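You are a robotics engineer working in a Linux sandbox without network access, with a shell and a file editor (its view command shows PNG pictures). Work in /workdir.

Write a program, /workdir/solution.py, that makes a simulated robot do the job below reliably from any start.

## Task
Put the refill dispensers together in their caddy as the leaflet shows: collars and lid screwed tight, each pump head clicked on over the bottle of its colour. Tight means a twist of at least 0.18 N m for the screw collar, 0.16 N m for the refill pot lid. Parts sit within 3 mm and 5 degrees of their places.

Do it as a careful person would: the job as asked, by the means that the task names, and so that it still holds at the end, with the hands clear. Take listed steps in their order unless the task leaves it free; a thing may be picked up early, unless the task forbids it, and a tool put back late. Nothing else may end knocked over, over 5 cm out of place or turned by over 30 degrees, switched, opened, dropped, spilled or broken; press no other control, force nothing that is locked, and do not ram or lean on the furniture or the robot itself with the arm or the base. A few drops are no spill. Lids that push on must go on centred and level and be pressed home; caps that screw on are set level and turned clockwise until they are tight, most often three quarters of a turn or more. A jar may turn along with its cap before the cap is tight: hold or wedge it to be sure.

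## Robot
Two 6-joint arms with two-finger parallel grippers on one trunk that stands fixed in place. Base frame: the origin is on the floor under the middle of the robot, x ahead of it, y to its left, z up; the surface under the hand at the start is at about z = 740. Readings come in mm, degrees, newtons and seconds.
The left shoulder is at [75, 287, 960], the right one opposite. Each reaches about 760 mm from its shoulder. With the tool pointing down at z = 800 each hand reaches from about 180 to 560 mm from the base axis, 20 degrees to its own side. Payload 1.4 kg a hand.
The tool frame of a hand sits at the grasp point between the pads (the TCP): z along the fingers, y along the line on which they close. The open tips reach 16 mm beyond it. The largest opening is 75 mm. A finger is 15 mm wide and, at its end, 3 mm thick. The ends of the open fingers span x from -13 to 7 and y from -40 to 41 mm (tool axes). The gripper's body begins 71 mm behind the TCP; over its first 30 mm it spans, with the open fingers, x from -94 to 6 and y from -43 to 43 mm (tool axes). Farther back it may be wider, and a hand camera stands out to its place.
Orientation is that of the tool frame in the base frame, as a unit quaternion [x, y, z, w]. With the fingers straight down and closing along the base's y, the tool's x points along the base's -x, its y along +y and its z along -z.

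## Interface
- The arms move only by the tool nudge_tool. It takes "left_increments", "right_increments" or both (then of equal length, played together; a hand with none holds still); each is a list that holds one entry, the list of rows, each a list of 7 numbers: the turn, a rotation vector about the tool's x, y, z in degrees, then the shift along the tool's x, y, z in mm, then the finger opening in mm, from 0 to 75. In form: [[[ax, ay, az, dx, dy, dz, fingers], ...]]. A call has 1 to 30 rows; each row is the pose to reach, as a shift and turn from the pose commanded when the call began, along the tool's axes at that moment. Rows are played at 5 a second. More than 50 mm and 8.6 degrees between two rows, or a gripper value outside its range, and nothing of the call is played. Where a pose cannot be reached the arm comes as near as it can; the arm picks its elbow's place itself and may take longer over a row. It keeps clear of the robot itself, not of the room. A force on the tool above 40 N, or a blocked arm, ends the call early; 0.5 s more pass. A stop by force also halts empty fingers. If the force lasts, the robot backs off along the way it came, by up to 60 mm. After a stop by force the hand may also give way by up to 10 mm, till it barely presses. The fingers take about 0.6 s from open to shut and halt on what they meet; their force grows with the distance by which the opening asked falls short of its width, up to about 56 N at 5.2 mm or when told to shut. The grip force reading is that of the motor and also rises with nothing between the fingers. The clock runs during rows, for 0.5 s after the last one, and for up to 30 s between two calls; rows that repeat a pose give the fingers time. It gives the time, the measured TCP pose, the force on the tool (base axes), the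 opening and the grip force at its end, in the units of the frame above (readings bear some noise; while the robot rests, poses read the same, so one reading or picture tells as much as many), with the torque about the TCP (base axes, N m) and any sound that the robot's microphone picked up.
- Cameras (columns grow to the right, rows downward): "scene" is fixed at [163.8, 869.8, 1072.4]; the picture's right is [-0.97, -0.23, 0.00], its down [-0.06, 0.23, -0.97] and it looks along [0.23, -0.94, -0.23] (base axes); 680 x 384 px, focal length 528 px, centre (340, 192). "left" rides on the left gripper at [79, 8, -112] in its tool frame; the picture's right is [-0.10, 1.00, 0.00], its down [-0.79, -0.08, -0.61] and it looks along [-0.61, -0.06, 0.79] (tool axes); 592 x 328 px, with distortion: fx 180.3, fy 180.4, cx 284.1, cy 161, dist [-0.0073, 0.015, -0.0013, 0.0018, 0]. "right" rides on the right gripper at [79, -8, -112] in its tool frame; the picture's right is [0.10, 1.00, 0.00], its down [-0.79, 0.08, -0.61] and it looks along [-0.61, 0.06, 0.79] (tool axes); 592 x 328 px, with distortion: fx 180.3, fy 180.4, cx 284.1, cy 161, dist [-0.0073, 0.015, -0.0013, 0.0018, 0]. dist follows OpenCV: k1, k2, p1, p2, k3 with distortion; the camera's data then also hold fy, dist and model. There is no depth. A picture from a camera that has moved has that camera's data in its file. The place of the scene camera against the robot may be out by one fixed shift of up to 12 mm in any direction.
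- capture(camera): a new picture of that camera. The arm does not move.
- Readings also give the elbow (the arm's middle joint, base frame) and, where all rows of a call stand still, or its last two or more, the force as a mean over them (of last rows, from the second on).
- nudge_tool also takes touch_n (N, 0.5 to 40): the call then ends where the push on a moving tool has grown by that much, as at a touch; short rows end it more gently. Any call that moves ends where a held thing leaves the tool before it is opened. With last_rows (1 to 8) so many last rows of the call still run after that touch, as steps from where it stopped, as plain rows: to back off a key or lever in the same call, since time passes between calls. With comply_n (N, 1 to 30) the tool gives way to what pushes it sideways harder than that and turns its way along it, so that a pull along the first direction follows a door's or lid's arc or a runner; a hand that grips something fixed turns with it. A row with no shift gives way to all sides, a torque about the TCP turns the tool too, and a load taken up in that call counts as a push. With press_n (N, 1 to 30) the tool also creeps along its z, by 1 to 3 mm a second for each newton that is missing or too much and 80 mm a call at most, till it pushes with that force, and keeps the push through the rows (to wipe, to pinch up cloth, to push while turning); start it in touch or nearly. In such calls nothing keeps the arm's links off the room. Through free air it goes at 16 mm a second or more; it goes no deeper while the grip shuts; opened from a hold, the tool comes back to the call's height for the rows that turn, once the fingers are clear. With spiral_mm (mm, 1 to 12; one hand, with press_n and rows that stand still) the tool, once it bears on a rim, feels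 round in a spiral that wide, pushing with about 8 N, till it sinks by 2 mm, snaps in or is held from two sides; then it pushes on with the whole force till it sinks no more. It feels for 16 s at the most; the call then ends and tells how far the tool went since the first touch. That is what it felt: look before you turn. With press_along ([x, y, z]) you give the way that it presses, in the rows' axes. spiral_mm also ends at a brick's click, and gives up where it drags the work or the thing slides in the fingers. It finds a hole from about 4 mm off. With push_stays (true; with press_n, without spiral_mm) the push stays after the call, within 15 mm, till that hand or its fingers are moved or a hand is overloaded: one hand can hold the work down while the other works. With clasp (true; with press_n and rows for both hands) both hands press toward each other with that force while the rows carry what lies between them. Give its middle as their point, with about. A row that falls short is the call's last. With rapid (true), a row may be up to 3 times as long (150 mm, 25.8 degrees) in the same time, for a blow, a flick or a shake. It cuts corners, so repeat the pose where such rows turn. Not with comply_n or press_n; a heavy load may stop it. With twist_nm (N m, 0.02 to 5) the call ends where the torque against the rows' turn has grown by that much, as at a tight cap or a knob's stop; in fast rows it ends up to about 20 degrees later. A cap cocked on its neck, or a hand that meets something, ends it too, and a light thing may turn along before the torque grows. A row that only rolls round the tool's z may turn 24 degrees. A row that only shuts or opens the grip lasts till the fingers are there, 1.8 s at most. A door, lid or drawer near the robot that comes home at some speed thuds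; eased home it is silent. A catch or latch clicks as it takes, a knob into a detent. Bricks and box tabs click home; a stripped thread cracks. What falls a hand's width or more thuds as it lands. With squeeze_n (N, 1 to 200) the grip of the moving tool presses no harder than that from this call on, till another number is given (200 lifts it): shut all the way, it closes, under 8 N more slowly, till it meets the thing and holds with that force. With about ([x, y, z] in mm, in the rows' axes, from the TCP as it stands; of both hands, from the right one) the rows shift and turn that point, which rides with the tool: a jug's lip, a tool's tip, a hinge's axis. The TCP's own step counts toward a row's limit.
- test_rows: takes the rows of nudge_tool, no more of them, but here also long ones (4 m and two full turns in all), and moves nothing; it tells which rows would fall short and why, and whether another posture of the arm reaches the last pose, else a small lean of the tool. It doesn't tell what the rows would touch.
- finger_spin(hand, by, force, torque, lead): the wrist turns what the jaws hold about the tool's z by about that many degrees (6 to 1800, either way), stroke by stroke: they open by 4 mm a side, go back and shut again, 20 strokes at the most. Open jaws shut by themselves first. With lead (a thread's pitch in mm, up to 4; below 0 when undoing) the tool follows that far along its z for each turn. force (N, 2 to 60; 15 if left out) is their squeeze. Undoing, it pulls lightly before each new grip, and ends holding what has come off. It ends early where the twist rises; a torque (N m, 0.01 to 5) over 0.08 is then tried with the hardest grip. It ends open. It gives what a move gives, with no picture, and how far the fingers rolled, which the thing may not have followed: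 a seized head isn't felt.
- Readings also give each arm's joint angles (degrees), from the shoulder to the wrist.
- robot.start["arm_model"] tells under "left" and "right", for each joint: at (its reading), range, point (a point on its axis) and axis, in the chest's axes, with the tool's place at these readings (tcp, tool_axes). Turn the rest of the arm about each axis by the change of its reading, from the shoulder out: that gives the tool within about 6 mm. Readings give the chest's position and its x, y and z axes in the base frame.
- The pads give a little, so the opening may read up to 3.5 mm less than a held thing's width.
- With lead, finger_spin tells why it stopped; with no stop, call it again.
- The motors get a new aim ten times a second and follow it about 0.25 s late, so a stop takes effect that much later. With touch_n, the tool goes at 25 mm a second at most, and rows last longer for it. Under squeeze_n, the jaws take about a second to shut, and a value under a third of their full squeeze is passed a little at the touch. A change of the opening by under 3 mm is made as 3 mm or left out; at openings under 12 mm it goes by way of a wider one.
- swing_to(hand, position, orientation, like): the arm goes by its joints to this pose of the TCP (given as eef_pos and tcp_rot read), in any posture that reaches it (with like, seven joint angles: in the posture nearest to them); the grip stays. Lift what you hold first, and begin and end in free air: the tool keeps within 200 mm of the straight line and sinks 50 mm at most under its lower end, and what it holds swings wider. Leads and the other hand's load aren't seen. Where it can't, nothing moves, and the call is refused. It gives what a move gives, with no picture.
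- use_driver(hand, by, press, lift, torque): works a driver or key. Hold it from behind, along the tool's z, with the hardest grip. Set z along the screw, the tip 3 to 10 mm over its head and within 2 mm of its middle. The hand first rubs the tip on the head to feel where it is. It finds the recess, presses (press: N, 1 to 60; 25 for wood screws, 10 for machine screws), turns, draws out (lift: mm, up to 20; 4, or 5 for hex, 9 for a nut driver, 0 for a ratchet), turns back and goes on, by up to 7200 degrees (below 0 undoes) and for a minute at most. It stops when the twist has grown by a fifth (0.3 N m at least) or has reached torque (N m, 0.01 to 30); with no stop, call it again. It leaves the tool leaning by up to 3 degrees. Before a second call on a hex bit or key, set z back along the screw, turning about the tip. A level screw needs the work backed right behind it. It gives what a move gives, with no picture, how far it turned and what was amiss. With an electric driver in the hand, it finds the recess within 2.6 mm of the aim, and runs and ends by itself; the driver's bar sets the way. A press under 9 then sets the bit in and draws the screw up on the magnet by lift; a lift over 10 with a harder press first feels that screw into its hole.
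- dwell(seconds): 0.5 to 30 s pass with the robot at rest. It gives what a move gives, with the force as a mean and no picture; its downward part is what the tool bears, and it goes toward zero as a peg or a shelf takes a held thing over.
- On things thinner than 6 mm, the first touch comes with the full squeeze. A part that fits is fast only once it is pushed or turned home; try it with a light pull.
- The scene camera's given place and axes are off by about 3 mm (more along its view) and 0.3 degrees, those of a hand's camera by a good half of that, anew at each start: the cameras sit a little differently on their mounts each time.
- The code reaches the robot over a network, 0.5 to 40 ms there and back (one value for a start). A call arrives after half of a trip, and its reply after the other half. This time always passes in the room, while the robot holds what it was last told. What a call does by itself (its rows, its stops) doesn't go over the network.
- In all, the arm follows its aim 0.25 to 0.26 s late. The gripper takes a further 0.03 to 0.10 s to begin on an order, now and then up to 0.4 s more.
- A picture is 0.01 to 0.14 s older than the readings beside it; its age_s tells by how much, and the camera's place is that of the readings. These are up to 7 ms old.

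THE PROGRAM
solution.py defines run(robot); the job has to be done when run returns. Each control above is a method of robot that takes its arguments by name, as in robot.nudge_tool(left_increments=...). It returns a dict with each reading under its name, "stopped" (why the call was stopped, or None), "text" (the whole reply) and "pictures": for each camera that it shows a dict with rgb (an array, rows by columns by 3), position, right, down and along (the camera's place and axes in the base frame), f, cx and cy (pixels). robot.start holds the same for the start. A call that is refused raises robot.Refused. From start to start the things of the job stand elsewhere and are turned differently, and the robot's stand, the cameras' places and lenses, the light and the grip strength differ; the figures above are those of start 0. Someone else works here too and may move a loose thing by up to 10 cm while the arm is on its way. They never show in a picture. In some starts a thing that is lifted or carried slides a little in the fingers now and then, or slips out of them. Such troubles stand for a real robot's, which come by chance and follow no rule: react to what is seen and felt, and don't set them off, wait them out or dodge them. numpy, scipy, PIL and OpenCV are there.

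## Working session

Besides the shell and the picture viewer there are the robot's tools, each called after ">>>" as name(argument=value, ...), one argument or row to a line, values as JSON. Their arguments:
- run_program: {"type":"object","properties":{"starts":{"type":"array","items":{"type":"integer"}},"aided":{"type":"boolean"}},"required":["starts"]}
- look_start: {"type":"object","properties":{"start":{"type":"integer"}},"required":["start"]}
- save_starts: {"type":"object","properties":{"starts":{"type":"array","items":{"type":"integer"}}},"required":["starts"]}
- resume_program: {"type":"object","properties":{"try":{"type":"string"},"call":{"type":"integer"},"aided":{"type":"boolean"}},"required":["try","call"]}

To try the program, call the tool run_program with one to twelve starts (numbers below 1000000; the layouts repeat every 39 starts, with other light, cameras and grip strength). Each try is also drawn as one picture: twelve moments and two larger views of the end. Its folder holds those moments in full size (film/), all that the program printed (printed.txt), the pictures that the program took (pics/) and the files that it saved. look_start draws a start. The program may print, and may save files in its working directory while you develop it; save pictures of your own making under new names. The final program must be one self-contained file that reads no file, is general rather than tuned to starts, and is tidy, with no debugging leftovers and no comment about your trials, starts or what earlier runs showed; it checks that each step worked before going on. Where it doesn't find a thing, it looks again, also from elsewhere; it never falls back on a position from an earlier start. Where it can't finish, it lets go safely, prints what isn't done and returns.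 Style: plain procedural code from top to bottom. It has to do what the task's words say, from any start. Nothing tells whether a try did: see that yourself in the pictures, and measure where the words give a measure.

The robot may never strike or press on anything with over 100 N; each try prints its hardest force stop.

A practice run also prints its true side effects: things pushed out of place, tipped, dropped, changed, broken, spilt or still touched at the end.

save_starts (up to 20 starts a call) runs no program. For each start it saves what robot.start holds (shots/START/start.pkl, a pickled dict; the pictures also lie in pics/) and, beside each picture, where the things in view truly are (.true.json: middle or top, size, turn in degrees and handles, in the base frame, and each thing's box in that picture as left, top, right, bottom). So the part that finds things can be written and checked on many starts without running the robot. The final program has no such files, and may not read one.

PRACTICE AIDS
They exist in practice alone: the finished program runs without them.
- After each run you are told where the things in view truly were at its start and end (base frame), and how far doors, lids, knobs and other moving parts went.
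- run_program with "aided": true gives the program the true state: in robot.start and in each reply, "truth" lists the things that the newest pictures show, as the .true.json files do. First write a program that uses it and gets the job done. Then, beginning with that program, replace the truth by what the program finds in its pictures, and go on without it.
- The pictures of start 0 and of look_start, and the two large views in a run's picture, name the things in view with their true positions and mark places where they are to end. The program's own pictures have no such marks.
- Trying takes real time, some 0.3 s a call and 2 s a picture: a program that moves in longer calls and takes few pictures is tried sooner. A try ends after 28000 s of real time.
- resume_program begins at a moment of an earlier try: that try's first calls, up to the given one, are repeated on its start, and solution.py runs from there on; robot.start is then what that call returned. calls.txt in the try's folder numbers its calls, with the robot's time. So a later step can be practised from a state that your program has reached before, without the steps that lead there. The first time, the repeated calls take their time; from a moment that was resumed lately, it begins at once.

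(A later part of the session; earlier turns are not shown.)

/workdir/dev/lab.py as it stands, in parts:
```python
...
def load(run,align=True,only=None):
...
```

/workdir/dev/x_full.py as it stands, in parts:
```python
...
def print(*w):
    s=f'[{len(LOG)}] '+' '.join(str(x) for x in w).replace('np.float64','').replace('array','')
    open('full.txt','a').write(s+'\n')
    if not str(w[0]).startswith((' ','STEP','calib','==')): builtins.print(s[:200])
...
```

```bash
cd /workdir; cat dev/dbg.py dev/x_full.py dev/calls.py dev/sh.py dev/lab.py dev/world.py dev/view.py; cat tmp/h.py
```

```text
import pickle, time
LOG=[]; TRUTH={}
class Spy:
    def __init__(s,robot): s.r=robot; s.start=robot.start; s.Refused=robot.Refused; s.note(robot.start)
    def note(s,r):
        for t in r.get('truth',[]) or []:
            k=t['name']
            if k in('pump insert','screw collar','pump head'):
                TRUTH[k]=[u for u in TRUTH.get(k,[]) if np.linalg.norm(np.subtract(u['centre'],t['centre']))>15]+[t]
            else: TRUTH[k]=[t]
    def __getattr__(s,name):
        def f(**k):
            r=getattr(s.r,name)(**k); s.note(r)
            LOG.append(dict(call=name,args=k,**{a:({c:{u:v for u,v in p.items() if u!='rgb'} for c,p in b.items()} if a=='pictures' else b) for a,b in r.items()},things=[(t.number,t.kind,t.colour,None if t.T is None else t.T.copy(),t.held,t.seat) for t in S.things if t.kind in RESTS] if name=='capture' else None,q={h:S.q[h]+S.slack[h] for h in S.q},opening=dict(S.opening),n=len(LOG)+1)); return r
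        return f
def dump(**k):
    pickle.dump(dict(start={k:v for k,v in S.robot.start.items() if k!='pictures'},log=LOG,errors=getattr(S,'errors',None),truth=TRUTH,**k),open('log.pkl','wb'))
def truth_pose(t):
    return pose([t['centre'][0],t['centre'][1],t['foot_top_z'][0]],rot_z(t['yaw']))
np.set_printoptions(precision=2, suppress=True, linewidth=200)
def checkpoint(tag=''):
    n=len(LOG)+getattr(S,'calls0',0); d={k:v for k,v in vars(S).items() if k not in('robot','reading')}; d['calls0']=n
    pickle.dump(d,open(f'state_{n}.pkl','wb')); print('== checkpoint',n,tag,round(time.process_time()))
def restore(robot,run,n):
    begin(Spy(robot)); vars(S).update(pickle.load(open(f'/workdir/runs/{run}/state_{n}.pkl','rb')))
    global NUMBERS; NUMBERS=itertools.count(1000)
import builtins, traceback
_lines=[]
def print(*w):
    s=f'[{len(LOG)}] '+' '.join(str(x) for x in w).replace('np.float64','').replace('array','')
    open('full.txt','a').write(s+'\n')
    if not str(w[0]).startswith((' ','STEP','calib','==')): builtins.print(s[:200])
def note(*w):
    if w[0]=='STEP': checkpoint(w[1])
    print(*w)
    if w[0] in('  refit','  load','  shut','  seat') and LOG[-1].get('truth'):
        pass
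_run=run
def run(robot):
    try: _run(Spy(robot))
    except Exception: print('CRASH',traceback.format_exc()[-900:]); builtins.print(traceback.format_exc()[-700:])
    finally: dump(things=S.things)
"""calls.py run first last [-t]: readings of the calls"""
import sys,pickle,numpy as np
np.set_printoptions(precision=1,suppress=True,linewidth=200)
D=pickle.load(open(f'/workdir/runs/{sys.argv[1]}/log.pkl','rb'))
for l in D['log'][int(sys.argv[2])-1:int(sys.argv[3])]:
    if l['call']=='capture':
        if '-c' in sys.argv: print(l['n'],'capture',[(t['name'][-8:],t['centre'],t['yaw'],t['tilt']) for t in l.get('truth') or [] if any(k in t['name'] for k in sys.argv[sys.argv.index('-c')+1].split(','))])
        continue
    h=[k for k in l['args'] if 'incr' in k][0].split('_')[0]; r=np.array(l['args'][h+'_increments'][0])
    print(l['n'],h[0],len(r),r[-1],'|',np.array(l[h+'_eef_pos']),np.array(l[h+'_wrist_force']),l[h+'_width'],np.delete(l[h+'_joint angles'],2) if '-q' in sys.argv else '',[x[:330] for x in l['text'].split('\n') if not x.startswith(('time','left_','right_','chest'))])
"""sh.py run first last [cols] [crop] [k]: contact sheet of a run's hand pictures (numbers are call numbers)"""
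import sys,glob; sys.path.insert(0,'/workdir/dev')
from view import *
run=sys.argv[1]; a=int(sys.argv[2]); b=int(sys.argv[3])
cols=int(sys.argv[4]) if len(sys.argv)>4 else 3; crop=eval(sys.argv[5]) if len(sys.argv)>5 else (108,0,508,328); k=float(sys.argv[6]) if len(sys.argv)>6 else 1.2
it=[(f,crop,True,n) for n,f in pic_files(run).items() if a<=n<=b]
sheet(it,'/workdir/tmp/a.png',cols,(int((crop[2]-crop[0])*k),int((crop[3]-crop[1])*k)),.8); print([i[3] for i in it])
import glob, pickle, sys, time, os, json
for f in sorted(glob.glob('/workdir/src/*.py')): exec(compile(open(f).read(),f,'exec'))
sys.path.insert(0,'/workdir/dev')
from view import *
np.set_printoptions(precision=2, suppress=True, linewidth=200)
def T_of(p,q): return pose(p,Rotation.from_quat(q).as_matrix())
def camT(p):
    R=np.array([p['right'],p['down'],p['along']]).T; U,_,V=np.linalg.svd(R); return pose(p['position'],U@V)
def overlay(view,items,k=3,crop=None,others=()):
    im=cv2.resize(view.lens['rgb'],None,fx=k,fy=k,interpolation=cv2.INTER_CUBIC)
    cs,_=cv2.findContours(cv2.resize(view.free,None,fx=k,fy=k,interpolation=cv2.INTER_NEAREST),cv2.RETR_LIST,cv2.CHAIN_APPROX_NONE); cv2.drawContours(im,cs,-1,(0,0,255),1)
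    allp=[]
    for th,T in items:
        P,uv,n=visible_edges(view,th,T,[o for o in others if o is not th])
        if not len(P): continue
        d,s=nearest_edges(view.image,uv,n,2); allp.append(uv)
        for a,e,q in zip(uv,d,s): cv2.circle(im,tuple(np.round((a+.5)*k-.5).astype(int)),1 if k<5 else 2,(0,255,0) if abs(e)<.6 and q>10 else (255,0,0),-1)
    if crop and allp:
        uv=np.vstack(allp); lo=np.maximum(uv.min(0)-crop,0)*k; hi=(uv.max(0)+crop)*k; im=im[int(lo[1]):int(hi[1]),int(lo[0]):int(hi[0])]
    return np.ascontiguousarray(im[::-1,::-1])
def truths(st,L):
    TR={}
    for l in [st]+L:
        for t in l.get('truth',[]): TR[t['name'],tuple(t['centre'])]=t
    return list(TR.values())
def load(run,align=True,only=None):
    D=pickle.load(open(f'/workdir/runs/{run}/log.pkl','rb'))
    S.zero={};S.stand={};S.flange={}; set_errors(D['errors']); V=[]; files=pic_files(run); w=dict(left=75,right=75)
    for l in D['log']:
        if l['call']=='capture':
            h=l['args']['camera']
            if h=='scene': continue
            if only and l['n'] not in only: continue
            if 'rgb' not in l['pictures'][h]: l['pictures'][h]['rgb']=np.array(Image.open(files[l['n']]).convert('RGB'))
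            v=make_view(h,l['pictures'][h],l['q'][h],w[h]); v.n=l['n']; v.truth=l.get('truth'); v.things=l.get('things'); V.append(v)
        elif 'left_width' in l: w={h:l[h+'_width'] for h in SIDE}
    if align and D['truth']:
        t=D['truth']['bottle caddy'][0]; T=pose([*t['centre'][:2],740],rot_z(t['yaw']))
        fs=[s for s in (sight_caddy(v,[T]) for v in V[:22:3]) if s and np.linalg.norm(s.T[:3,3]-T[:3,3])<25]
        d=np.median([difference(s.T,T) for s in fs],0); d[2:5]=0; A=T@inverse(moved(T,d)); D['align']=A
        for h in SIDE: S.stand[h]=A@S.stand[h]
        for v in V: v.camera=camera_pose(v)
    return D,V
def mosaic(V,z=740,step=1.5):
    xs,ys=np.arange(100,800,step),np.arange(-650,650,step); acc=0;W=0
    for v in V:
        im,ok=top_view(v,z,xs,ys); g=np.stack(np.broadcast_arrays(xs[:,None],ys[None,:],float(z)),-1)-v.camera[:3,3]
        w=ok*(abs(g[...,2])/np.linalg.norm(g,axis=2))**12; acc=acc+im*w[...,None]; W=W+w
    im=(acc/(W[...,None]+1e-12)).astype(np.uint8)[::-1,::-1].copy()
    for x in range(100,800,100): cv2.line(im,(0,int((xs[-1]-x)/step)),(len(ys),int((xs[-1]-x)/step)),(0,255,255),1)
    for y in range(-600,650,100): cv2.line(im,(int((ys[-1]-y)/step),0),(int((ys[-1]-y)/step),len(xs)),(0,255,255) if y else (255,0,0),1)
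    return im
def load2(run,n):
    ns={}; exec(open('/workdir/dev/cal.py').read().split('def use_cal')[0],ns)
    D=pickle.load(open(f'/workdir/runs/{run}/log.pkl','rb'))
    S.zero={};S.stand={};S.flange={}; set_errors(np.array(ns['CAL'][n][0])); V={}; w={h:D['start'][h+'_width'] for h in SIDE}
    for h in SIDE: S.stand[h]=np.array(ns['CAL'][n][1])@S.stand[h]
    for l in D['log']:
        if l['call']=='capture':
            h=l['args']['camera']
            if h=='scene': continue
            v=make_view(h,l['pictures'][h],l['q'][h],w[h]); v.n=l['n']; v.truth=l.get('truth'); v.w=w[h]; V[v.n]=v
        elif 'left_width' in l: w={h:l[h+'_width'] for h in SIDE}
    return D,V
def rectify(v,O,ex,ey,us,vs,k=6,grid=10):
    u=np.arange(us[0],us[1],1/k); w=np.arange(vs[1],vs[0],-1/k)
    P=np.array(O,float)+u[None,:,None]*np.array(ex)+w[:,None,None]*np.array(ey)
    im=sample(v.lens['rgb'],project(v.lens,v.camera,P),cv2.INTER_CUBIC).copy()
    for a in range(-300,300,grid):
        for b in range(-300,300,grid):
            if us[0]<a<us[1] and vs[0]<b<vs[1]: cv2.circle(im,(int((a-us[0])*k),int((vs[1]-b)*k)),2 if a and b else 3,(255,0,0),-1)
    return im
def facing(v,p,us,vs,k=6,grid=10):
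    d=unit((np.array(p,float)-v.camera[:3,3])*[1,1,0]); return rectify(v,p,np.cross(d,UP),UP,us,vs,k,grid)
def zoom(v,p,half=40,k=5):
    u=project(v.lens,v.camera,np.array([p],float))[0]; im=cv2.getRectSubPix(v.lens['rgb'],(2*half,2*half),tuple(map(float,np.round(u)+.5)))
    return cv2.resize(im[::-1,::-1],None,fx=k,fy=k,interpolation=cv2.INTER_CUBIC)
def scatter(xs,ys,lim,title,size=300):
    im=np.full((size,size,3),255,np.uint8); f=lambda v,l:int(size/2+v/l*size/2)
    for g in np.arange(-5,5,.5): cv2.line(im,(f(g,lim[0]),0),(f(g,lim[0]),size),(220,)*3 if g else (0,0,0)); cv2.line(im,(0,f(g,lim[1])),(size,f(g,lim[1])),(220,)*3 if g else (0,0,0))
    for (x,y),c in zip(zip(xs,ys),[(255,0,0),(0,0,255),(0,160,0),(0,0,0)]):
        for a,b in zip(x,y): cv2.circle(im,(f(a,lim[0]),f(-b,lim[1])),2,c,-1)
    cv2.putText(im,title,(4,14),0,.45,(0,0,0)); return im
def load3(run):
    import re
    D,V=load(run,False); w=open(f'/workdir/runs/{run}/printed.txt').read().strip().split('\n')[-1]
    a=[float(x) for x in re.findall(r'-?\d+\.?\d*',w)]; t=D['truth']['bottle caddy'][0]
    T=pose(a[:3],rot_z(t['yaw']+wrap(a[3]-t['yaw'],180))); D['caddy']=pose([*t['centre'][:2],740],rot_z(t['yaw'])); A=D['caddy']@inverse(T)
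    for h in SIDE: S.stand[h]=A@S.stand[h]
    for v in V: v.camera=camera_pose(v)
    return D,V
S.wood={}
def classes(v):
    im=np.zeros(v.image.shape,np.uint8)
    for k,c in dict(green=(0,200,0),blue=(0,90,255),pink=(255,0,200),gold=(255,200,0),grey=(70,70,70),white=(255,255,255)).items(): im[colours(v)[k]]=c
    return im
KINDS={'bottle caddy':('caddy',None),'cleanser dispenser':('bottle','green'),'toner dispenser':('bottle','blue'),'lotion dispenser':('bottle','pink'),'refill pot':('pot','gold'),'refill pot lid':('lid','gold'),'screw collar':('collar','gold'),'pump head':('head',None),'pump insert':('insert','white'),'pump board':('board',None),'bottle board':('tray',None)}
def against(th,truth):
    ts=[t for n,L in truth.items() for t in L if n in KINDS and KINDS[n][0]==th.kind and KINDS[n][1] in (None,th.colour)]
    if not ts or th.T is None: return None
    c=apply(th.T,extent(th.kind)[0]); t=min(ts,key=lambda t:np.linalg.norm((c-t['centre'])[:2]))
    per={'bottle':90,'pot':90,'head':360,'caddy':360,'board':360,'tray':360}.get(th.kind,1e-3)
    return np.r_[c-t['centre'],wrap(bearing(th.T[:,0])-t['yaw'],per),tilt_of(th.T)-t['tilt']]
def of(kind,colour=None): return [t for t in S.things if t.kind==kind and colour in(None,t.colour)]
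from PIL import Image, ImageDraw
def sheet(items,out,cols=3,size=(600,600),gamma=0.75):
    M=Image.new('RGB',(size[0]*cols,size[1]*((len(items)+cols-1)//cols)))
    for i,it in enumerate(items):
        im=Image.open(it[0]).convert('RGB') if isinstance(it[0],str) else Image.fromarray(it[0])
        if len(it)>2 and it[2]: im=im.rotate(180)
        if it[1]: im=im.crop(it[1])
        k=min(size[0]/im.width,size[1]/im.height); im=im.resize((int(im.width*k),int(im.height*k)),Image.BICUBIC)
        im=im.point(lambda v:int(255*(v/255)**gamma))
        if len(it)>3: ImageDraw.Draw(im).text((4,4),str(it[3]),fill=(255,255,0))
        M.paste(im,(size[0]*(i%cols),size[1]*(i//cols)))
    M.save(out)
def pic_files(run):
    import glob
    fs=sorted((int(f.split('/')[-1].split('_')[0]),f) for f in glob.glob(f'/workdir/runs/{run}/pics/*.png'))
    ns=[int(l.split()[0]) for l in open(f'/workdir/runs/{run}/calls.txt') if 'capture' in l]
    fs=[f for n,f in fs if n>0]
    return dict(zip(ns[len(ns)-len(fs):],fs))
exec(open('/workdir/dev/lab.py').read()); exec(open('/workdir/dev/world.py').read())
import re
want=sys.argv[1].split(',')
for run in sys.argv[2:]:
    D=pickle.load(open(f'/workdir/runs/{run}/log.pkl','rb')); L=D['log']
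    S.zero={};S.stand={};S.flange={}; set_errors(D['errors'])
    lines=[(int(l[1:l.index(']')]),l[l.index(']')+1:].rstrip()) for l in open(f'/workdir/runs/{run}/full.txt') if l[0]=='[']
    caps=[l for l in L if l['call']=='capture']
    for i,(n,s) in enumerate(lines):
        if not s.startswith('   hover'): continue
        k=max(j for j,c in enumerate(caps) if c['n']<n); c=caps[k]; h=c['args']['camera']; T=tool_at(h,c['q'][h])
        num,kind,col,_,held,_=[t for t in c['things'] if t[4] is not None][0]
        if kind not in want: continue
        P=T@held; ce=apply(P,extent(kind)[0])
        tr=min((t for t in c['truth'] if KINDS.get(t['name'],(0,))[0]==kind),key=lambda t:np.linalg.norm(t['centre']-ce),default=None)
        jars=[t for t in c['things'] if t[5] and t[1] in('bottle','pot')]
        if tr is None or not jars: continue
        j=min(jars,key=lambda t:np.linalg.norm(t[3][:2,3]-P[:2,3])); jc=apply(j[3],extent(j[1])[0])
        tj=min((t for t in c['truth'] if KINDS.get(t['name'],(0,))[0]==j[1]),key=lambda t:np.linalg.norm(t['centre']-jc),default=None)
        if tj is None: continue
        ti=[np.subtract(t['centre'],tj['centre'])[:2] for t in c['truth'] if t['name']=='pump insert' and np.linalg.norm(np.subtract(t['centre'],tj['centre'])[:2])<9]
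        err=(np.array(tr['centre'])-tj['centre'])-(ce-jc); y=bearing(T[:,1])-90; e=rot_z(-y)@err
        seq=[]
        for m,t in lines[i+1:]:
            w=t.split()
            if w[0] not in('touch','wiggle','down','press'): break
            v=re.findall(r'-?\d+\.?\d*',t[t.index('['):]); seq.append(w[0][0]+f'{float(v[2]):.1f}'+('*' if 'True' in t else ''))
        print(run[-7:],c['n'],kind,'fwd/side/z',e.round(1),'tilt',tr['tilt'],f'{tilt_of(P):.0f} pitch {180-tilt_of(T):.0f}',ti,*seq,t[-22:] if w[0] not in('refit',) else '')
```

```bash
cd /workdir; export OMP_NUM_THREADS=1 OPENBLAS_NUM_THREADS=1; ls runs | tr '\n' ' '; grep -v '^\[[0-9]*\]  ' runs/023_start10/full.txt | grep -v checkpoint | cut -c1-200 | head -50
```

```text
003_start5 004_start5 005_start3 005_start5 005_start7 006_start7 007_start1 007_start23 007_start5 008_start5 009_start5 010_start5 011_start14 011_start5 012_start5 013_start5 014_start1 015_start1 016_start1 017_start1 018_start1 019_start1 020_start1 021_start1 022_start0 022_start10 022_start15 022_start16 022_start17 022_start2 022_start26 022_start30 022_start4 022_start6 022_start8 022_start9 023_start0 023_start1 023_start10 023_start20 023_start3 023_start9 [58] calibration ['r', 'r', 'l', 'r', 'l', 'l', 'l', 'r', 'l', 'l', 'l', 'l', 'l', 'l', 'l', 'r', 'r', 'r', 'r', 'r', 'r'] [ 0.65  0.52  0.52  0.8   0.83  1.18  1.75  0.43 48.31  0.53  0.92  0.77  0.9
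[58] STEP the caddy to a handy place
[83] STEP the gold pot into its pocket
[111] STEP the green bottle into its pocket
[140] STEP the blue bottle into its pocket
[176] STEP the pink bottle into its pocket
[211] STEP an insert into the green bottle
[242] STEP an insert into the blue bottle
[273] STEP an insert into the pink bottle
[304] STEP a collar on the green bottle
[380] STEP a collar on the blue bottle
[453] STEP a collar on the pink bottle
[537] STEP the green head on its bottle
[577] the green head on its bottle: the arm has stopped: out of reach
[598] the green head on its bottle: the arm has stopped: stopped in row 4 (right hand): the force on the tool passed its limit at 42 N (the readings are from after the stop); the commanded pose is now
[619] the green head on its bottle: the caddy is not where it was
[646] the green head on its bottle: the arm has stopped: out of reach
[666] the green head on its bottle: it is not where it was
[669] Not done: the green head on its bottle; the blue head on its bottle; the pink head on its bottle; the lid on the pot
```

```bash
cd /workdir; export OMP_NUM_THREADS=1 OPENBLAS_NUM_THREADS=1; python3 - <<'E'
import pickle,glob,collections,re
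c=collections.Counter(); ex={}
for f in sorted(glob.glob('runs/02[0-3]_start*/log.pkl')):
    D=pickle.load(open(f,'rb'))
    for l in D['log']:
        if l['call']=='capture': continue
        for x in l['text'].split('\n'):
            if x.startswith(('time','left_','right_','chest')): continue
            k=re.sub(r'-?\d+\.?\d*','N',x)[:150]; c[k]+=1; ex[k]=(f,l['n'],x)
for k,v in c.most_common(): print(v,ex[k][0][5:17],ex[k][1],ex[k][2][:600])
E
```

```text
2413 023_start9/l 916 right joints allow a turn about the tool's z of: [120.0, -120.0]
1174 023_start9/l 856 left joints allow a turn about the tool's z of: [120.0, -120.0]
176 023_start10/ 669 stops so far: 1, the hardest at 42 N
32 022_start8/l 58 head pan, tilt: [-4.4, 61.6]
16 023_start9/l 902 stopped in row 4 (right hand): the torque grew by the amount asked; the commanded pose is now the measured one
13 023_start10/ 648 the right forearm leant on something, up to 4 N
10 023_start9/l 814 heard: snap
2 023_start10/ 577 right hand out of reach, approached as far as the arm can: row 2 (row 2: the arm would meet the robot's body; short by 6.0 mm and 2.0 degrees)
2 023_start10/ 598 stopped in row 4 (right hand): the force on the tool passed its limit at 42 N (the readings are from after the stop); the commanded pose is now the measured one
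2 023_start10/ 646 right hand out of reach, approached as far as the arm can: row 1 (row 1: the arm can't take that pose from this posture; short by 0.0 mm and 4.0 degrees)
1 021_start1/l 127 stopped in row 18 (left hand): the torque grew by the amount asked; the commanded pose is now the measured one
1 023_start10/ 581 heard: thud
```

```bash
cd /workdir; export OMP_NUM_THREADS=1 OPENBLAS_NUM_THREADS=1; awk -F'[][]' '$2>=537 && $2<=669' runs/023_start10/full.txt | cut -c1-230; python3 dev/calls.py 023_start10 570 584 -q | cut -c1-330; python3 dev/calls.py 023_start10 596 601 -q | cut -c1-330;  python3 dev/calls.py 023_start10 640 650 -q | cut -c1-330
```

```text
[537]   refit collar 42 0.93 0.019 [-0.04  0.08  1.38 -0.1   0.03  0.  ]
[537]   seat True [-0.3   0.45  1.38 -0.1   0.03  0.  ]
[537] == checkpoint 537 the green head on its bottle 54
[537] STEP the green head on its bottle
[539]   find head green [(0.72, 0.91, [374.0, -370.0], 0), (0.56, 0.86, [373.0, -370.0], 180), (0.56, 0.82, [382.0, -371.0], 90), (0.52, 0.81, [370.0, -378.0], 90)]
[539]  plan head green [ 374.02 -370.48  757.  ] 0 -145 69 53 [((5.3), 'right', (65, (-22.5)), (65, (-22.5)), ([329.3 , -95.83, 866.55]))] inf
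[541]   refit head 70 0.98 0.007 [-1.22 -0.34  0.    0.   -0.   -1.08]
[541]   refit head 70 0.99 0.007 [ 0. -0.  0.  0. -0. -0.]
[543]   refit head 65 0.82 -0.037 [ 0.42  1.32 -0.01  0.   -0.01  1.16]
[543]   refit head 137 0.72 -0.032 [-0.67 -0.53 -0.04  0.   -0.   -1.92]
[552]   refit head 46 0.41 0.01 [ 0.32  1.48 -0.   -0.    0.   -1.64]
[552]   shut 16.8 [-1.5   4.4   0.75  0.06  0.2  -0.36]
[554]   load head 48 0.51 0.003 [  0.98  -2.41   0.96 -14.23  -1.34  -0.9 ] 16.8
[557]   load head 48 0.4 0.032 [-0.17 -0.12  0.   -0.   -0.07 -0.  ] 16.8
[557]   refit caddy 45 0.93 0.0 [ 0.88  1.42  0.02 -0.    0.    0.  ]
[557]   refit bottle 4 1.0 0.0 [-0.05 -0.01  0.    0.   -0.    0.03]
[564]   load head 48 0.35 -0.005 [ 0.    0.04 -0.   -0.01  0.01  0.03] 16.8
[564]   refit caddy 45 0.95 -0.0 [ 0.43 -0.54 -0.02 -0.01  0.   -0.01]
[564]   refit bottle 3 1.0 0.001 [-0.2  -0.04  0.    0.   -0.   -0.02]
[570]   hover [ -1.31  -0.78 125.53  -0.27   0.02  -0.63]
[571]   touch [ -1.58   0.49 123.16   0.18  -0.19  -0.69]
[572]   wiggle [ -0.66   0.55 122.73  -0.    -0.57  -0.21]
[573]   wiggle [ -0.01   1.81 123.22   0.29  -0.64  -0.38]
[574]   press 8 [ -1.95   1.6  120.84   0.35  -0.12  -0.73] False
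[575]   press 13 [ -3.36   1.82 119.43   0.29   0.15  -0.74] False
[576]   press 17 [ -4.55   2.5  118.49   0.64   0.2   -0.79] False
[577] the green head on its bottle: the arm has stopped: out of reach
[583]   load head 47 0.51 0.003 [-2.27  2.97 -5.17  4.28  1.92 -1.27] 16.4
[589]   find head green []
[589]   find head green [(0.76, 0.91, [316.0, -236.0], 0), (0.51, 0.89, [315.0, -237.0], 180), (0.52, 0.81, [308.0, -240.0], 90), (0.41, 0.81, [325.0, -239.0], 90)]
[593]   find head green [(0.81, 0.88, [315.0, -237.0], 0), (0.55, 0.86, [328.0, -238.0], 90), (0.59, 0.81, [306.0, -237.0], 90), (0.51, 0.9, [317.0, -238.0], 180)]
[593]  plan head green [ 314.73 -237.24  749.  ] 0 -166 69 55 [((0.7), 'right', (262, (0.0)), (262, (0.0)), ([330.6 , -94.93, 866.57]))] inf
[595]   refit head 56 0.8 0.006 [-1.19  0.24  0.    0.    0.01  0.  ]
[595]   refit head 56 0.8 0.006 [ 0.   -0.01  0.    0.    0.01  0.  ]
[597]   refit head 56 0.75 -0.128 [-0.34 -3.82 -0.08  0.   -0.    3.11]
[597]   refit head 117 0.54 -0.064 [-0.36 -1.23 -0.06 -0.   -0.   -1.63]
[598] the green head on its bottle: the arm has stopped: stopped in row 4 (right hand): the force on the tool passed its limit at 42 N (the readings are from after the stop); the commanded pose is now the measured one
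[602]   find head green [(0.74, 0.79, [316.0, -238.0], 0), (0.72, 0.8, [307.0, -239.0], 90), (0.53, 0.81, [317.0, -239.0], 180), (0.52, 0.77, [333.0, -237.0], 90)]
[602]  plan head green [ 316.14 -237.72  749.  ] 0 -166 68 55 [((0.7), 'right', (262, (0.0)), (262, (0.0)), ([330.6 , -94.93, 866.57]))] inf
[604]   refit head 70 0.61 -0.028 [-1.05  0.45 -0.01 -0.    0.   -3.25]
[604]   refit head 70 0.63 -0.028 [ 0.05  0.02 -0.01 -0.    0.   -0.03]
[606]   refit head 55 0.93 -0.002 [-0.42  0.06 -0.   -0.01  0.    1.65]
[606]   refit head 125 0.75 -0.013 [ 0.08 -0.08 -0.02 -0.01  0.    0.22]
[615]   refit head 34 0.6 0.008 [ 0.98  0.08  0.   -0.    0.   -1.92]
[615]   shut 16.8 [-1.16 -5.87 -1.42  1.12 -0.25  1.95]
[617]   load head 35 0.53 0.002 [-0.06 -0.01 -0.   -0.01  0.01 -0.04] 16.8
[619]   load head 35 0.46 0.007 [-0.04 -0.01 -0.03  0.01  0.02 -0.01] 16.8
[619]   refit caddy 58 0.12 -0.0 [-1.62 -0.37 -0.01  0.   -0.    0.8 ]
[619] the green head on its bottle: the caddy is not where it was
[623]   load head 38 0.44 0.005 [-0.6   0.92 -5.66  6.45 -8.51 -1.35] 16.8
[629]   find head green []
[629]   find head green [(0.53, 0.86, [356.0, -199.0], 90), (0.5, 0.82, [361.0, -208.0], 0), (0.4, 0.76, [372.0, -209.0], 90), (0.35, 0.8, [360.0, -208.0], 180), (0.51, 0.63, [402.0, -132.0], 90)]
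[633]   find head green [(0.79, 0.81, [355.0, -199.0], 90), (0.59, 0.78, [361.0, -206.0], 0), (0.52, 0.78, [362.0, -203.0], 180), (0.48, 0.74, [371.0, -206.0], 90)]
[633]  plan head green [ 361.86 -204.4   748.99] 90 51 9 55 [((13.3), 'right', (346.5, (60.0)), (346.5, (45.0)), ([ 390., -180.,  740.]))] 13.459518514906685
[635]   refit head 78 0.75 -0.054 [-1.05  0.45 -0.02 -0.   -0.   -0.85]
[635]   refit head 78 0.75 -0.054 [ 0.    0.   -0.02 -0.   -0.   -0.02]
[637]   refit head 78 0.89 -0.035 [-0.91 -0.83 -0.01  0.    0.01 -0.11]
[637]   refit head 156 0.76 -0.049 [ 0.42  0.36 -0.    0.    0.01  0.05]
[646] the green head on its bottle: the arm has stopped: out of reach
[650]   find head green [(0.63, 0.79, [356.0, -197.0], 90), (0.55, 0.75, [358.0, -205.0], 0), (0.46, 0.73, [356.0, -197.0], 90), (0.43, 0.73, [361.0, -204.0], 180)]
[650]   find head green [(0.59, 0.87, [487.0, -50.0], 90), (0.61, 0.8, [502.0, -51.0], 0), (0.63, 0.79, [356.0, -197.0], 90), (0.49, 0.87, [503.0, -56.0], 90), (0.6, 0.76, [500.0, -51.0], 180)]
[654]   find head green []
[658]   find head green [(0.79, 0.73, [354.0, -196.0], 90), (0.57, 0.69, [450.0, 76.0], 90), (0.43, 0.74, [540.0, 57.0], 0), (0.34, 0.74, [539.0, 57.0], 180), (0.32, 0.76, [551.0, 60.0], 90)]
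[662]   find head green [(0.75, 0.8, [354.0, -196.0], 90), (0.51, 0.75, [358.0, -204.0], 0), (0.54, 0.72, [367.0, -208.0], 90), (0.43, 0.75, [361.0, -203.0], 180)]
[662]  plan head green [ 359.41 -203.4   748.99] 90 40 8 55 [((4.4), 'right', (346.5, (90.0)), (346.5, (90.0)), ([ 382.21, -184.5 ,  748.99]))] 89.38441889483398
[664]   refit head 73 0.9 -0.025 [-0.32 -0.37 -0.01  0.01  0.01 -1.4 ]
[664]   refit head 73 0.9 -0.022 [ 0.03  0.04 -0.01  0.01  0.01  0.03]
[666]   refit head 64 0.38 -0.021 [ 1.91 -0.3  -0.    0.    0.   -5.5 ]
[666] the green head on its bottle: it is not where it was
[669] Not done: the green head on its bottle; the blue head on its bottle; the pink head on its bottle; the lid on the pot
570 r 2 [-0. -0. -0. -0.  0.  0.  0.] | [326.4 -74.1 893.7] [-0.6  0.7  0.2] 16.8 [  61.8    9.1  130.5   26.5  124.2 -108.2] ["right joints allow a turn about the tool's z of: [240.0, 0.0]"]
571 r 5 [-0.6 -1.2 -0.7 -9.7  2.1  6.9  0. ] | [325.4 -72.2 891.3] [ 0.1 -2.4  2.4] 16.8 [  62.1    9.4  130.9   25.5  124.1 -107.9] ["right joints allow a turn about the tool's z of: [240.0, 0.0]"]
572 r 24 [-0.3 -0.9 -0.3 -3.7  1.4  1.9  0. ] | [327.1 -73.4 891.2] [-0.4 -1.2  2.5] 16.8 [  61.8    9.4  131.3   24.6  124.5 -108.6] ["right joints allow a turn about the tool's z of: [240.0, 0.0]"]
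573 r 24 [0. 0. 0. 0. 0. 0. 0.] | [327.6 -72.1 891.5] [-1.1 -0.1  2.4] 16.8 [  61.8    9.5  131.    24.6  124.4 -108.4] ["right joints allow a turn about the tool's z of: [240.0, 0.0]"]
574 r 8 [ -1.5  -4.9  -1.6 -21.8   6.9  10.8   0. ] | [324.9 -71.1 889. ] [-1.4 -1.5 10. ] 16.8 [  62.2    9.8  130.9   25.   124.  -107.7] ["right joints allow a turn about the tool's z of: [240.0, -10.0]"]
575 r 7 [ -1.4  -4.5  -1.3 -19.7   8.6   8.2   0. ] | [323.6 -70.9 887.5] [-0.7  0.4 13.2] 16.8 [  62.4   10.   130.9   25.2  123.8 -107.4] ["right joints allow a turn about the tool's z of: [240.0, -10.0]"]
576 r 6 [ -1.2  -3.6  -0.8 -15.3   6.6   6.9   0. ] | [322.3 -70.3 886.7] [-0.1 -1.3 18.4] 16.8 [  62.6   10.   131.1   24.9  123.6 -107.1] ["right joints allow a turn about the tool's z of: [240.0, -10.0]"]
577 r 6 [ -1.2  -3.6  -0.7 -14.8   6.3   7.1   0. ] | [321.8 -69.8 886.6] [-1.1 -0.9 18.2] 16.8 [  62.7   10.   131.1   24.8  123.6 -107.1] ["right hand out of reach, approached as far as the arm can: row 2 (row 2: the arm would meet the robot's body; short by 6.0 mm and 2.0 degrees)", "right joints allow a turn about the tool's
578 r 2 [-0.  -0.  -0.  -0.1  0.  -0.1  0. ] | [321.8 -69.8 886.6] [-0.9 -0.5 18. ] 16.8 [  62.7   10.   131.2   24.8  123.6 -107.1] ["right joints allow a turn about the tool's z of: [0.0, -10.0]"]
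579 r 6 [ -0.1   0.1   0.1  18.4  -1.4 -23.6   0. ] | [317.1 -73.  889. ] [1.3 1.7 7.7] 16.8 [  61.3    8.5  128.9   31.2  118.9 -108.8] ["right joints allow a turn about the tool's z of: [240.0, 0.0]"]
580 r 30 [-46.8 -19.8 124.9  -6.5 102.1  46.6   0. ] | [ 295.8 -173.9  830.6] [-2.   1.2  9.2] 16.4 [ 23.8  28.9 107.5  56.1  79.  -15.2] ["right joints allow a turn about the tool's z of: [140.0, -100.0]"]
581 r 30 [-31.5  15.9  98.  -46.1 -60.1  12.1   0. ] | [ 342.3 -212.6  780.4] [-0.8 -0.7  2.5] 16.4 [ -4.7  50.1 100.4  59.2  62.2  57.8] ["right joints allow a turn about the tool's z of: [60.0, -180.0]", 'heard: thud']
582 r 7 [  0.   -0.    0.  -41.1  -5.7  56.    0. ] | [ 339.5 -216.   766.1] [-1.5 -0.6 30.7] 16.4 [ -6.   52.7 100.9  56.8  60.7  55.4] ["right joints allow a turn about the tool's z of: [60.0, -180.0]"]
584 r 27 [-0.2 -4.6 -0.5 -6.7  0.6 10.6  0. ] | [ 337.2 -214.4  760.3] [-0.1 -3.1 32.2] 16.4 [ -5.4  51.7 103.2  53.7  61.8  57.6] ["right joints allow a turn about the tool's z of: [50.0, -180.0]", 'the right forearm leant on something, up to 29 N']
596 r 11 [ 0.4  0.1 -0.1 -0.2  2.2 31.4 35. ] | [ 264.4 -251.6  753.4] [ 0.6  3.5 29.7] 34.3 [ 24.   25.3 135.7  31.7  88.7 -76.1] ["right joints allow a turn about the tool's z of: [210.0, -40.0]"]
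598 r 28 [ 0.   0.1 -1.3  8.   1.5 11.6 35. ] | [ 265.5 -252.7  757.8] [-0.1  1.5  4. ] 35.1 [ 24.1  25.9 133.8  35.1  89.1 -79.3] ["right joints allow a turn about the tool's z of: [210.0, -30.0]", 'stops so far: 1, the hardest at 42 N', 'stopped in row 4 (right hand): the force on the tool passed its limit at 42 N (the reading
599 r 2 [ 0.  0.  0.  0.  0.  0. 35.] | [ 265.5 -252.6  757.6] [-1.   0.7  6.2] 35.1 [ 24.1  25.9 133.8  35.1  89.1 -79.3] ["right joints allow a turn about the tool's z of: [210.0, -30.0]", 'stops so far: 1, the hardest at 42 N']
600 r 9 [  0.   -0.1   0.1   2.1  12.6 -47.8  35. ] | [ 259.5 -256.6  797.7] [ 0.1 -0.4 -1.8] 35.1 [ 23.8  18.2 132.3  45.7  89.1 -79.6] ["right joints allow a turn about the tool's z of: [210.0, -30.0]", 'stops so far: 1, the hardest at 42 N']
601 r 23 [ 21.7 -26.1  86.1 -13.3 -42.7 -43.2  75. ] | [ 307.6 -228.6  829.5] [1.5 0.5 0.1] 74.9 [ 15.2   3.9 136.3  25.4  88.8   0.6] ["right joints allow a turn about the tool's z of: [120.0, -120.0]", 'stops so far: 1, the hardest at 42 N']
640 r 7 [-0.  -0.  -0.2 -0.2 -0.   0.  52. ] | [ 375.8 -208.   763.8] [-3.6  0.1  7.8] 51.9 [ 1.8 51.5 92.  54.5 69.7 36.3] ["right joints allow a turn about the tool's z of: [80.0, -160.0]", 'the right forearm leant on something, up to 8 N', 'stops so far: 1, the hardest at 42 N']
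641 r 7 [-0.  -0.1  0.1 -0.2  0.2  0.  52. ] | [ 376.1 -208.2  763.7] [-0.1  1.1  7.9] 51.9 [ 1.8 51.6 91.8 54.6 69.7 36.3] ["right joints allow a turn about the tool's z of: [80.0, -160.0]", 'the right forearm leant on something, up to 9 N', 'stops so far: 1, the hardest at 42 N']
642 r 7 [-0.1 -0.1 -0.  -0.4  0.3  0.1 52. ] | [ 376.4 -208.4  763.8] [-1.3 -0.4  7.3] 52.3 [ 1.7 51.6 91.8 54.6 69.7 36.3] ["right joints allow a turn about the tool's z of: [80.0, -160.0]", 'the right forearm leant on something, up to 9 N', 'stops so far: 1, the hardest at 42 N']
643 r 7 [ 0. -0. -0.  0. -0.  0. 52.] | [ 376.3 -207.3  763.8] [-1.8 -0.9  7.7] 52.3 [ 1.9 51.7 91.7 54.6 69.6 36.3] ["right joints allow a turn about the tool's z of: [80.0, -160.0]", 'the right forearm leant on something, up to 9 N', 'stops so far: 1, the hardest at 42 N']
644 r 7 [ 0.1 -0.1 -0.  -0.4 -0.4  0.1 52. ] | [ 376.5 -207.4  763.7] [ 1.  -0.4  8.9] 52.3 [ 1.9 51.6 91.8 54.6 69.7 36.5] ["right joints allow a turn about the tool's z of: [80.0, -160.0]", 'the right forearm leant on something, up to 8 N', 'stops so far: 1, the hardest at 42 N']
645 r 2 [0. 0. 0. 0. 0. 0. 0.] | [ 376.4 -208.5  765.6] [-0.6 -1.7 10.3] 0.0 [ 1.3 51.5 92.  54.7 68.8 36.4] ["right joints allow a turn about the tool's z of: [80.0, -160.0]", 'the right forearm leant on something, up to 9 N', 'stops so far: 1, the hardest at 42 N']
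646 r 2 [ 0.  0.  0.  0.  0.  0. 52.] | [ 377.8 -208.1  768. ] [-1.  -0.3  1.4] 51.9 [ 1.2 51.3 91.8 54.9 68.5 36.4] ["right hand out of reach, approached as far as the arm can: row 1 (row 1: the arm can't take that pose from this posture; short by 0.0 mm and 4.0 degrees)", "right joints allow a turn about the tool's z of: [80.0
647 r 2 [ 0.  0.  0.  0.  0.  0. 52.] | [ 377.8 -208.   768. ] [-0.7 -0.3  0.9] 51.9 [ 1.2 51.3 91.8 54.9 68.5 36.4] ["right joints allow a turn about the tool's z of: [80.0, -160.0]", 'stops so far: 1, the hardest at 42 N']
648 r 9 [  0.1  -0.   -0.1  23.3   5.2 -43.6  52. ] | [ 359.7 -207.9  791.5] [ 1.5  0.8 -1.5] 51.9 [ 1.2 45.3 97.1 56.  68.4 36.4] ["right joints allow a turn about the tool's z of: [80.0, -160.0]", 'the right forearm leant on something, up to 4 N', 'stops so far: 1, the hardest at 42 N']
649 r 19 [ 10.2 -35.7 -59.9  32.7   4.6  -5.9  75. ] | [ 338.2 -189.   812.7] [ 1.6 -0.4  0.5] 74.9 [ 21.2  14.1 129.   21.7  89.5   1.9] ["right joints allow a turn about the tool's z of: [120.0, -120.0]", 'stops so far: 1, the hardest at 42 N']
```

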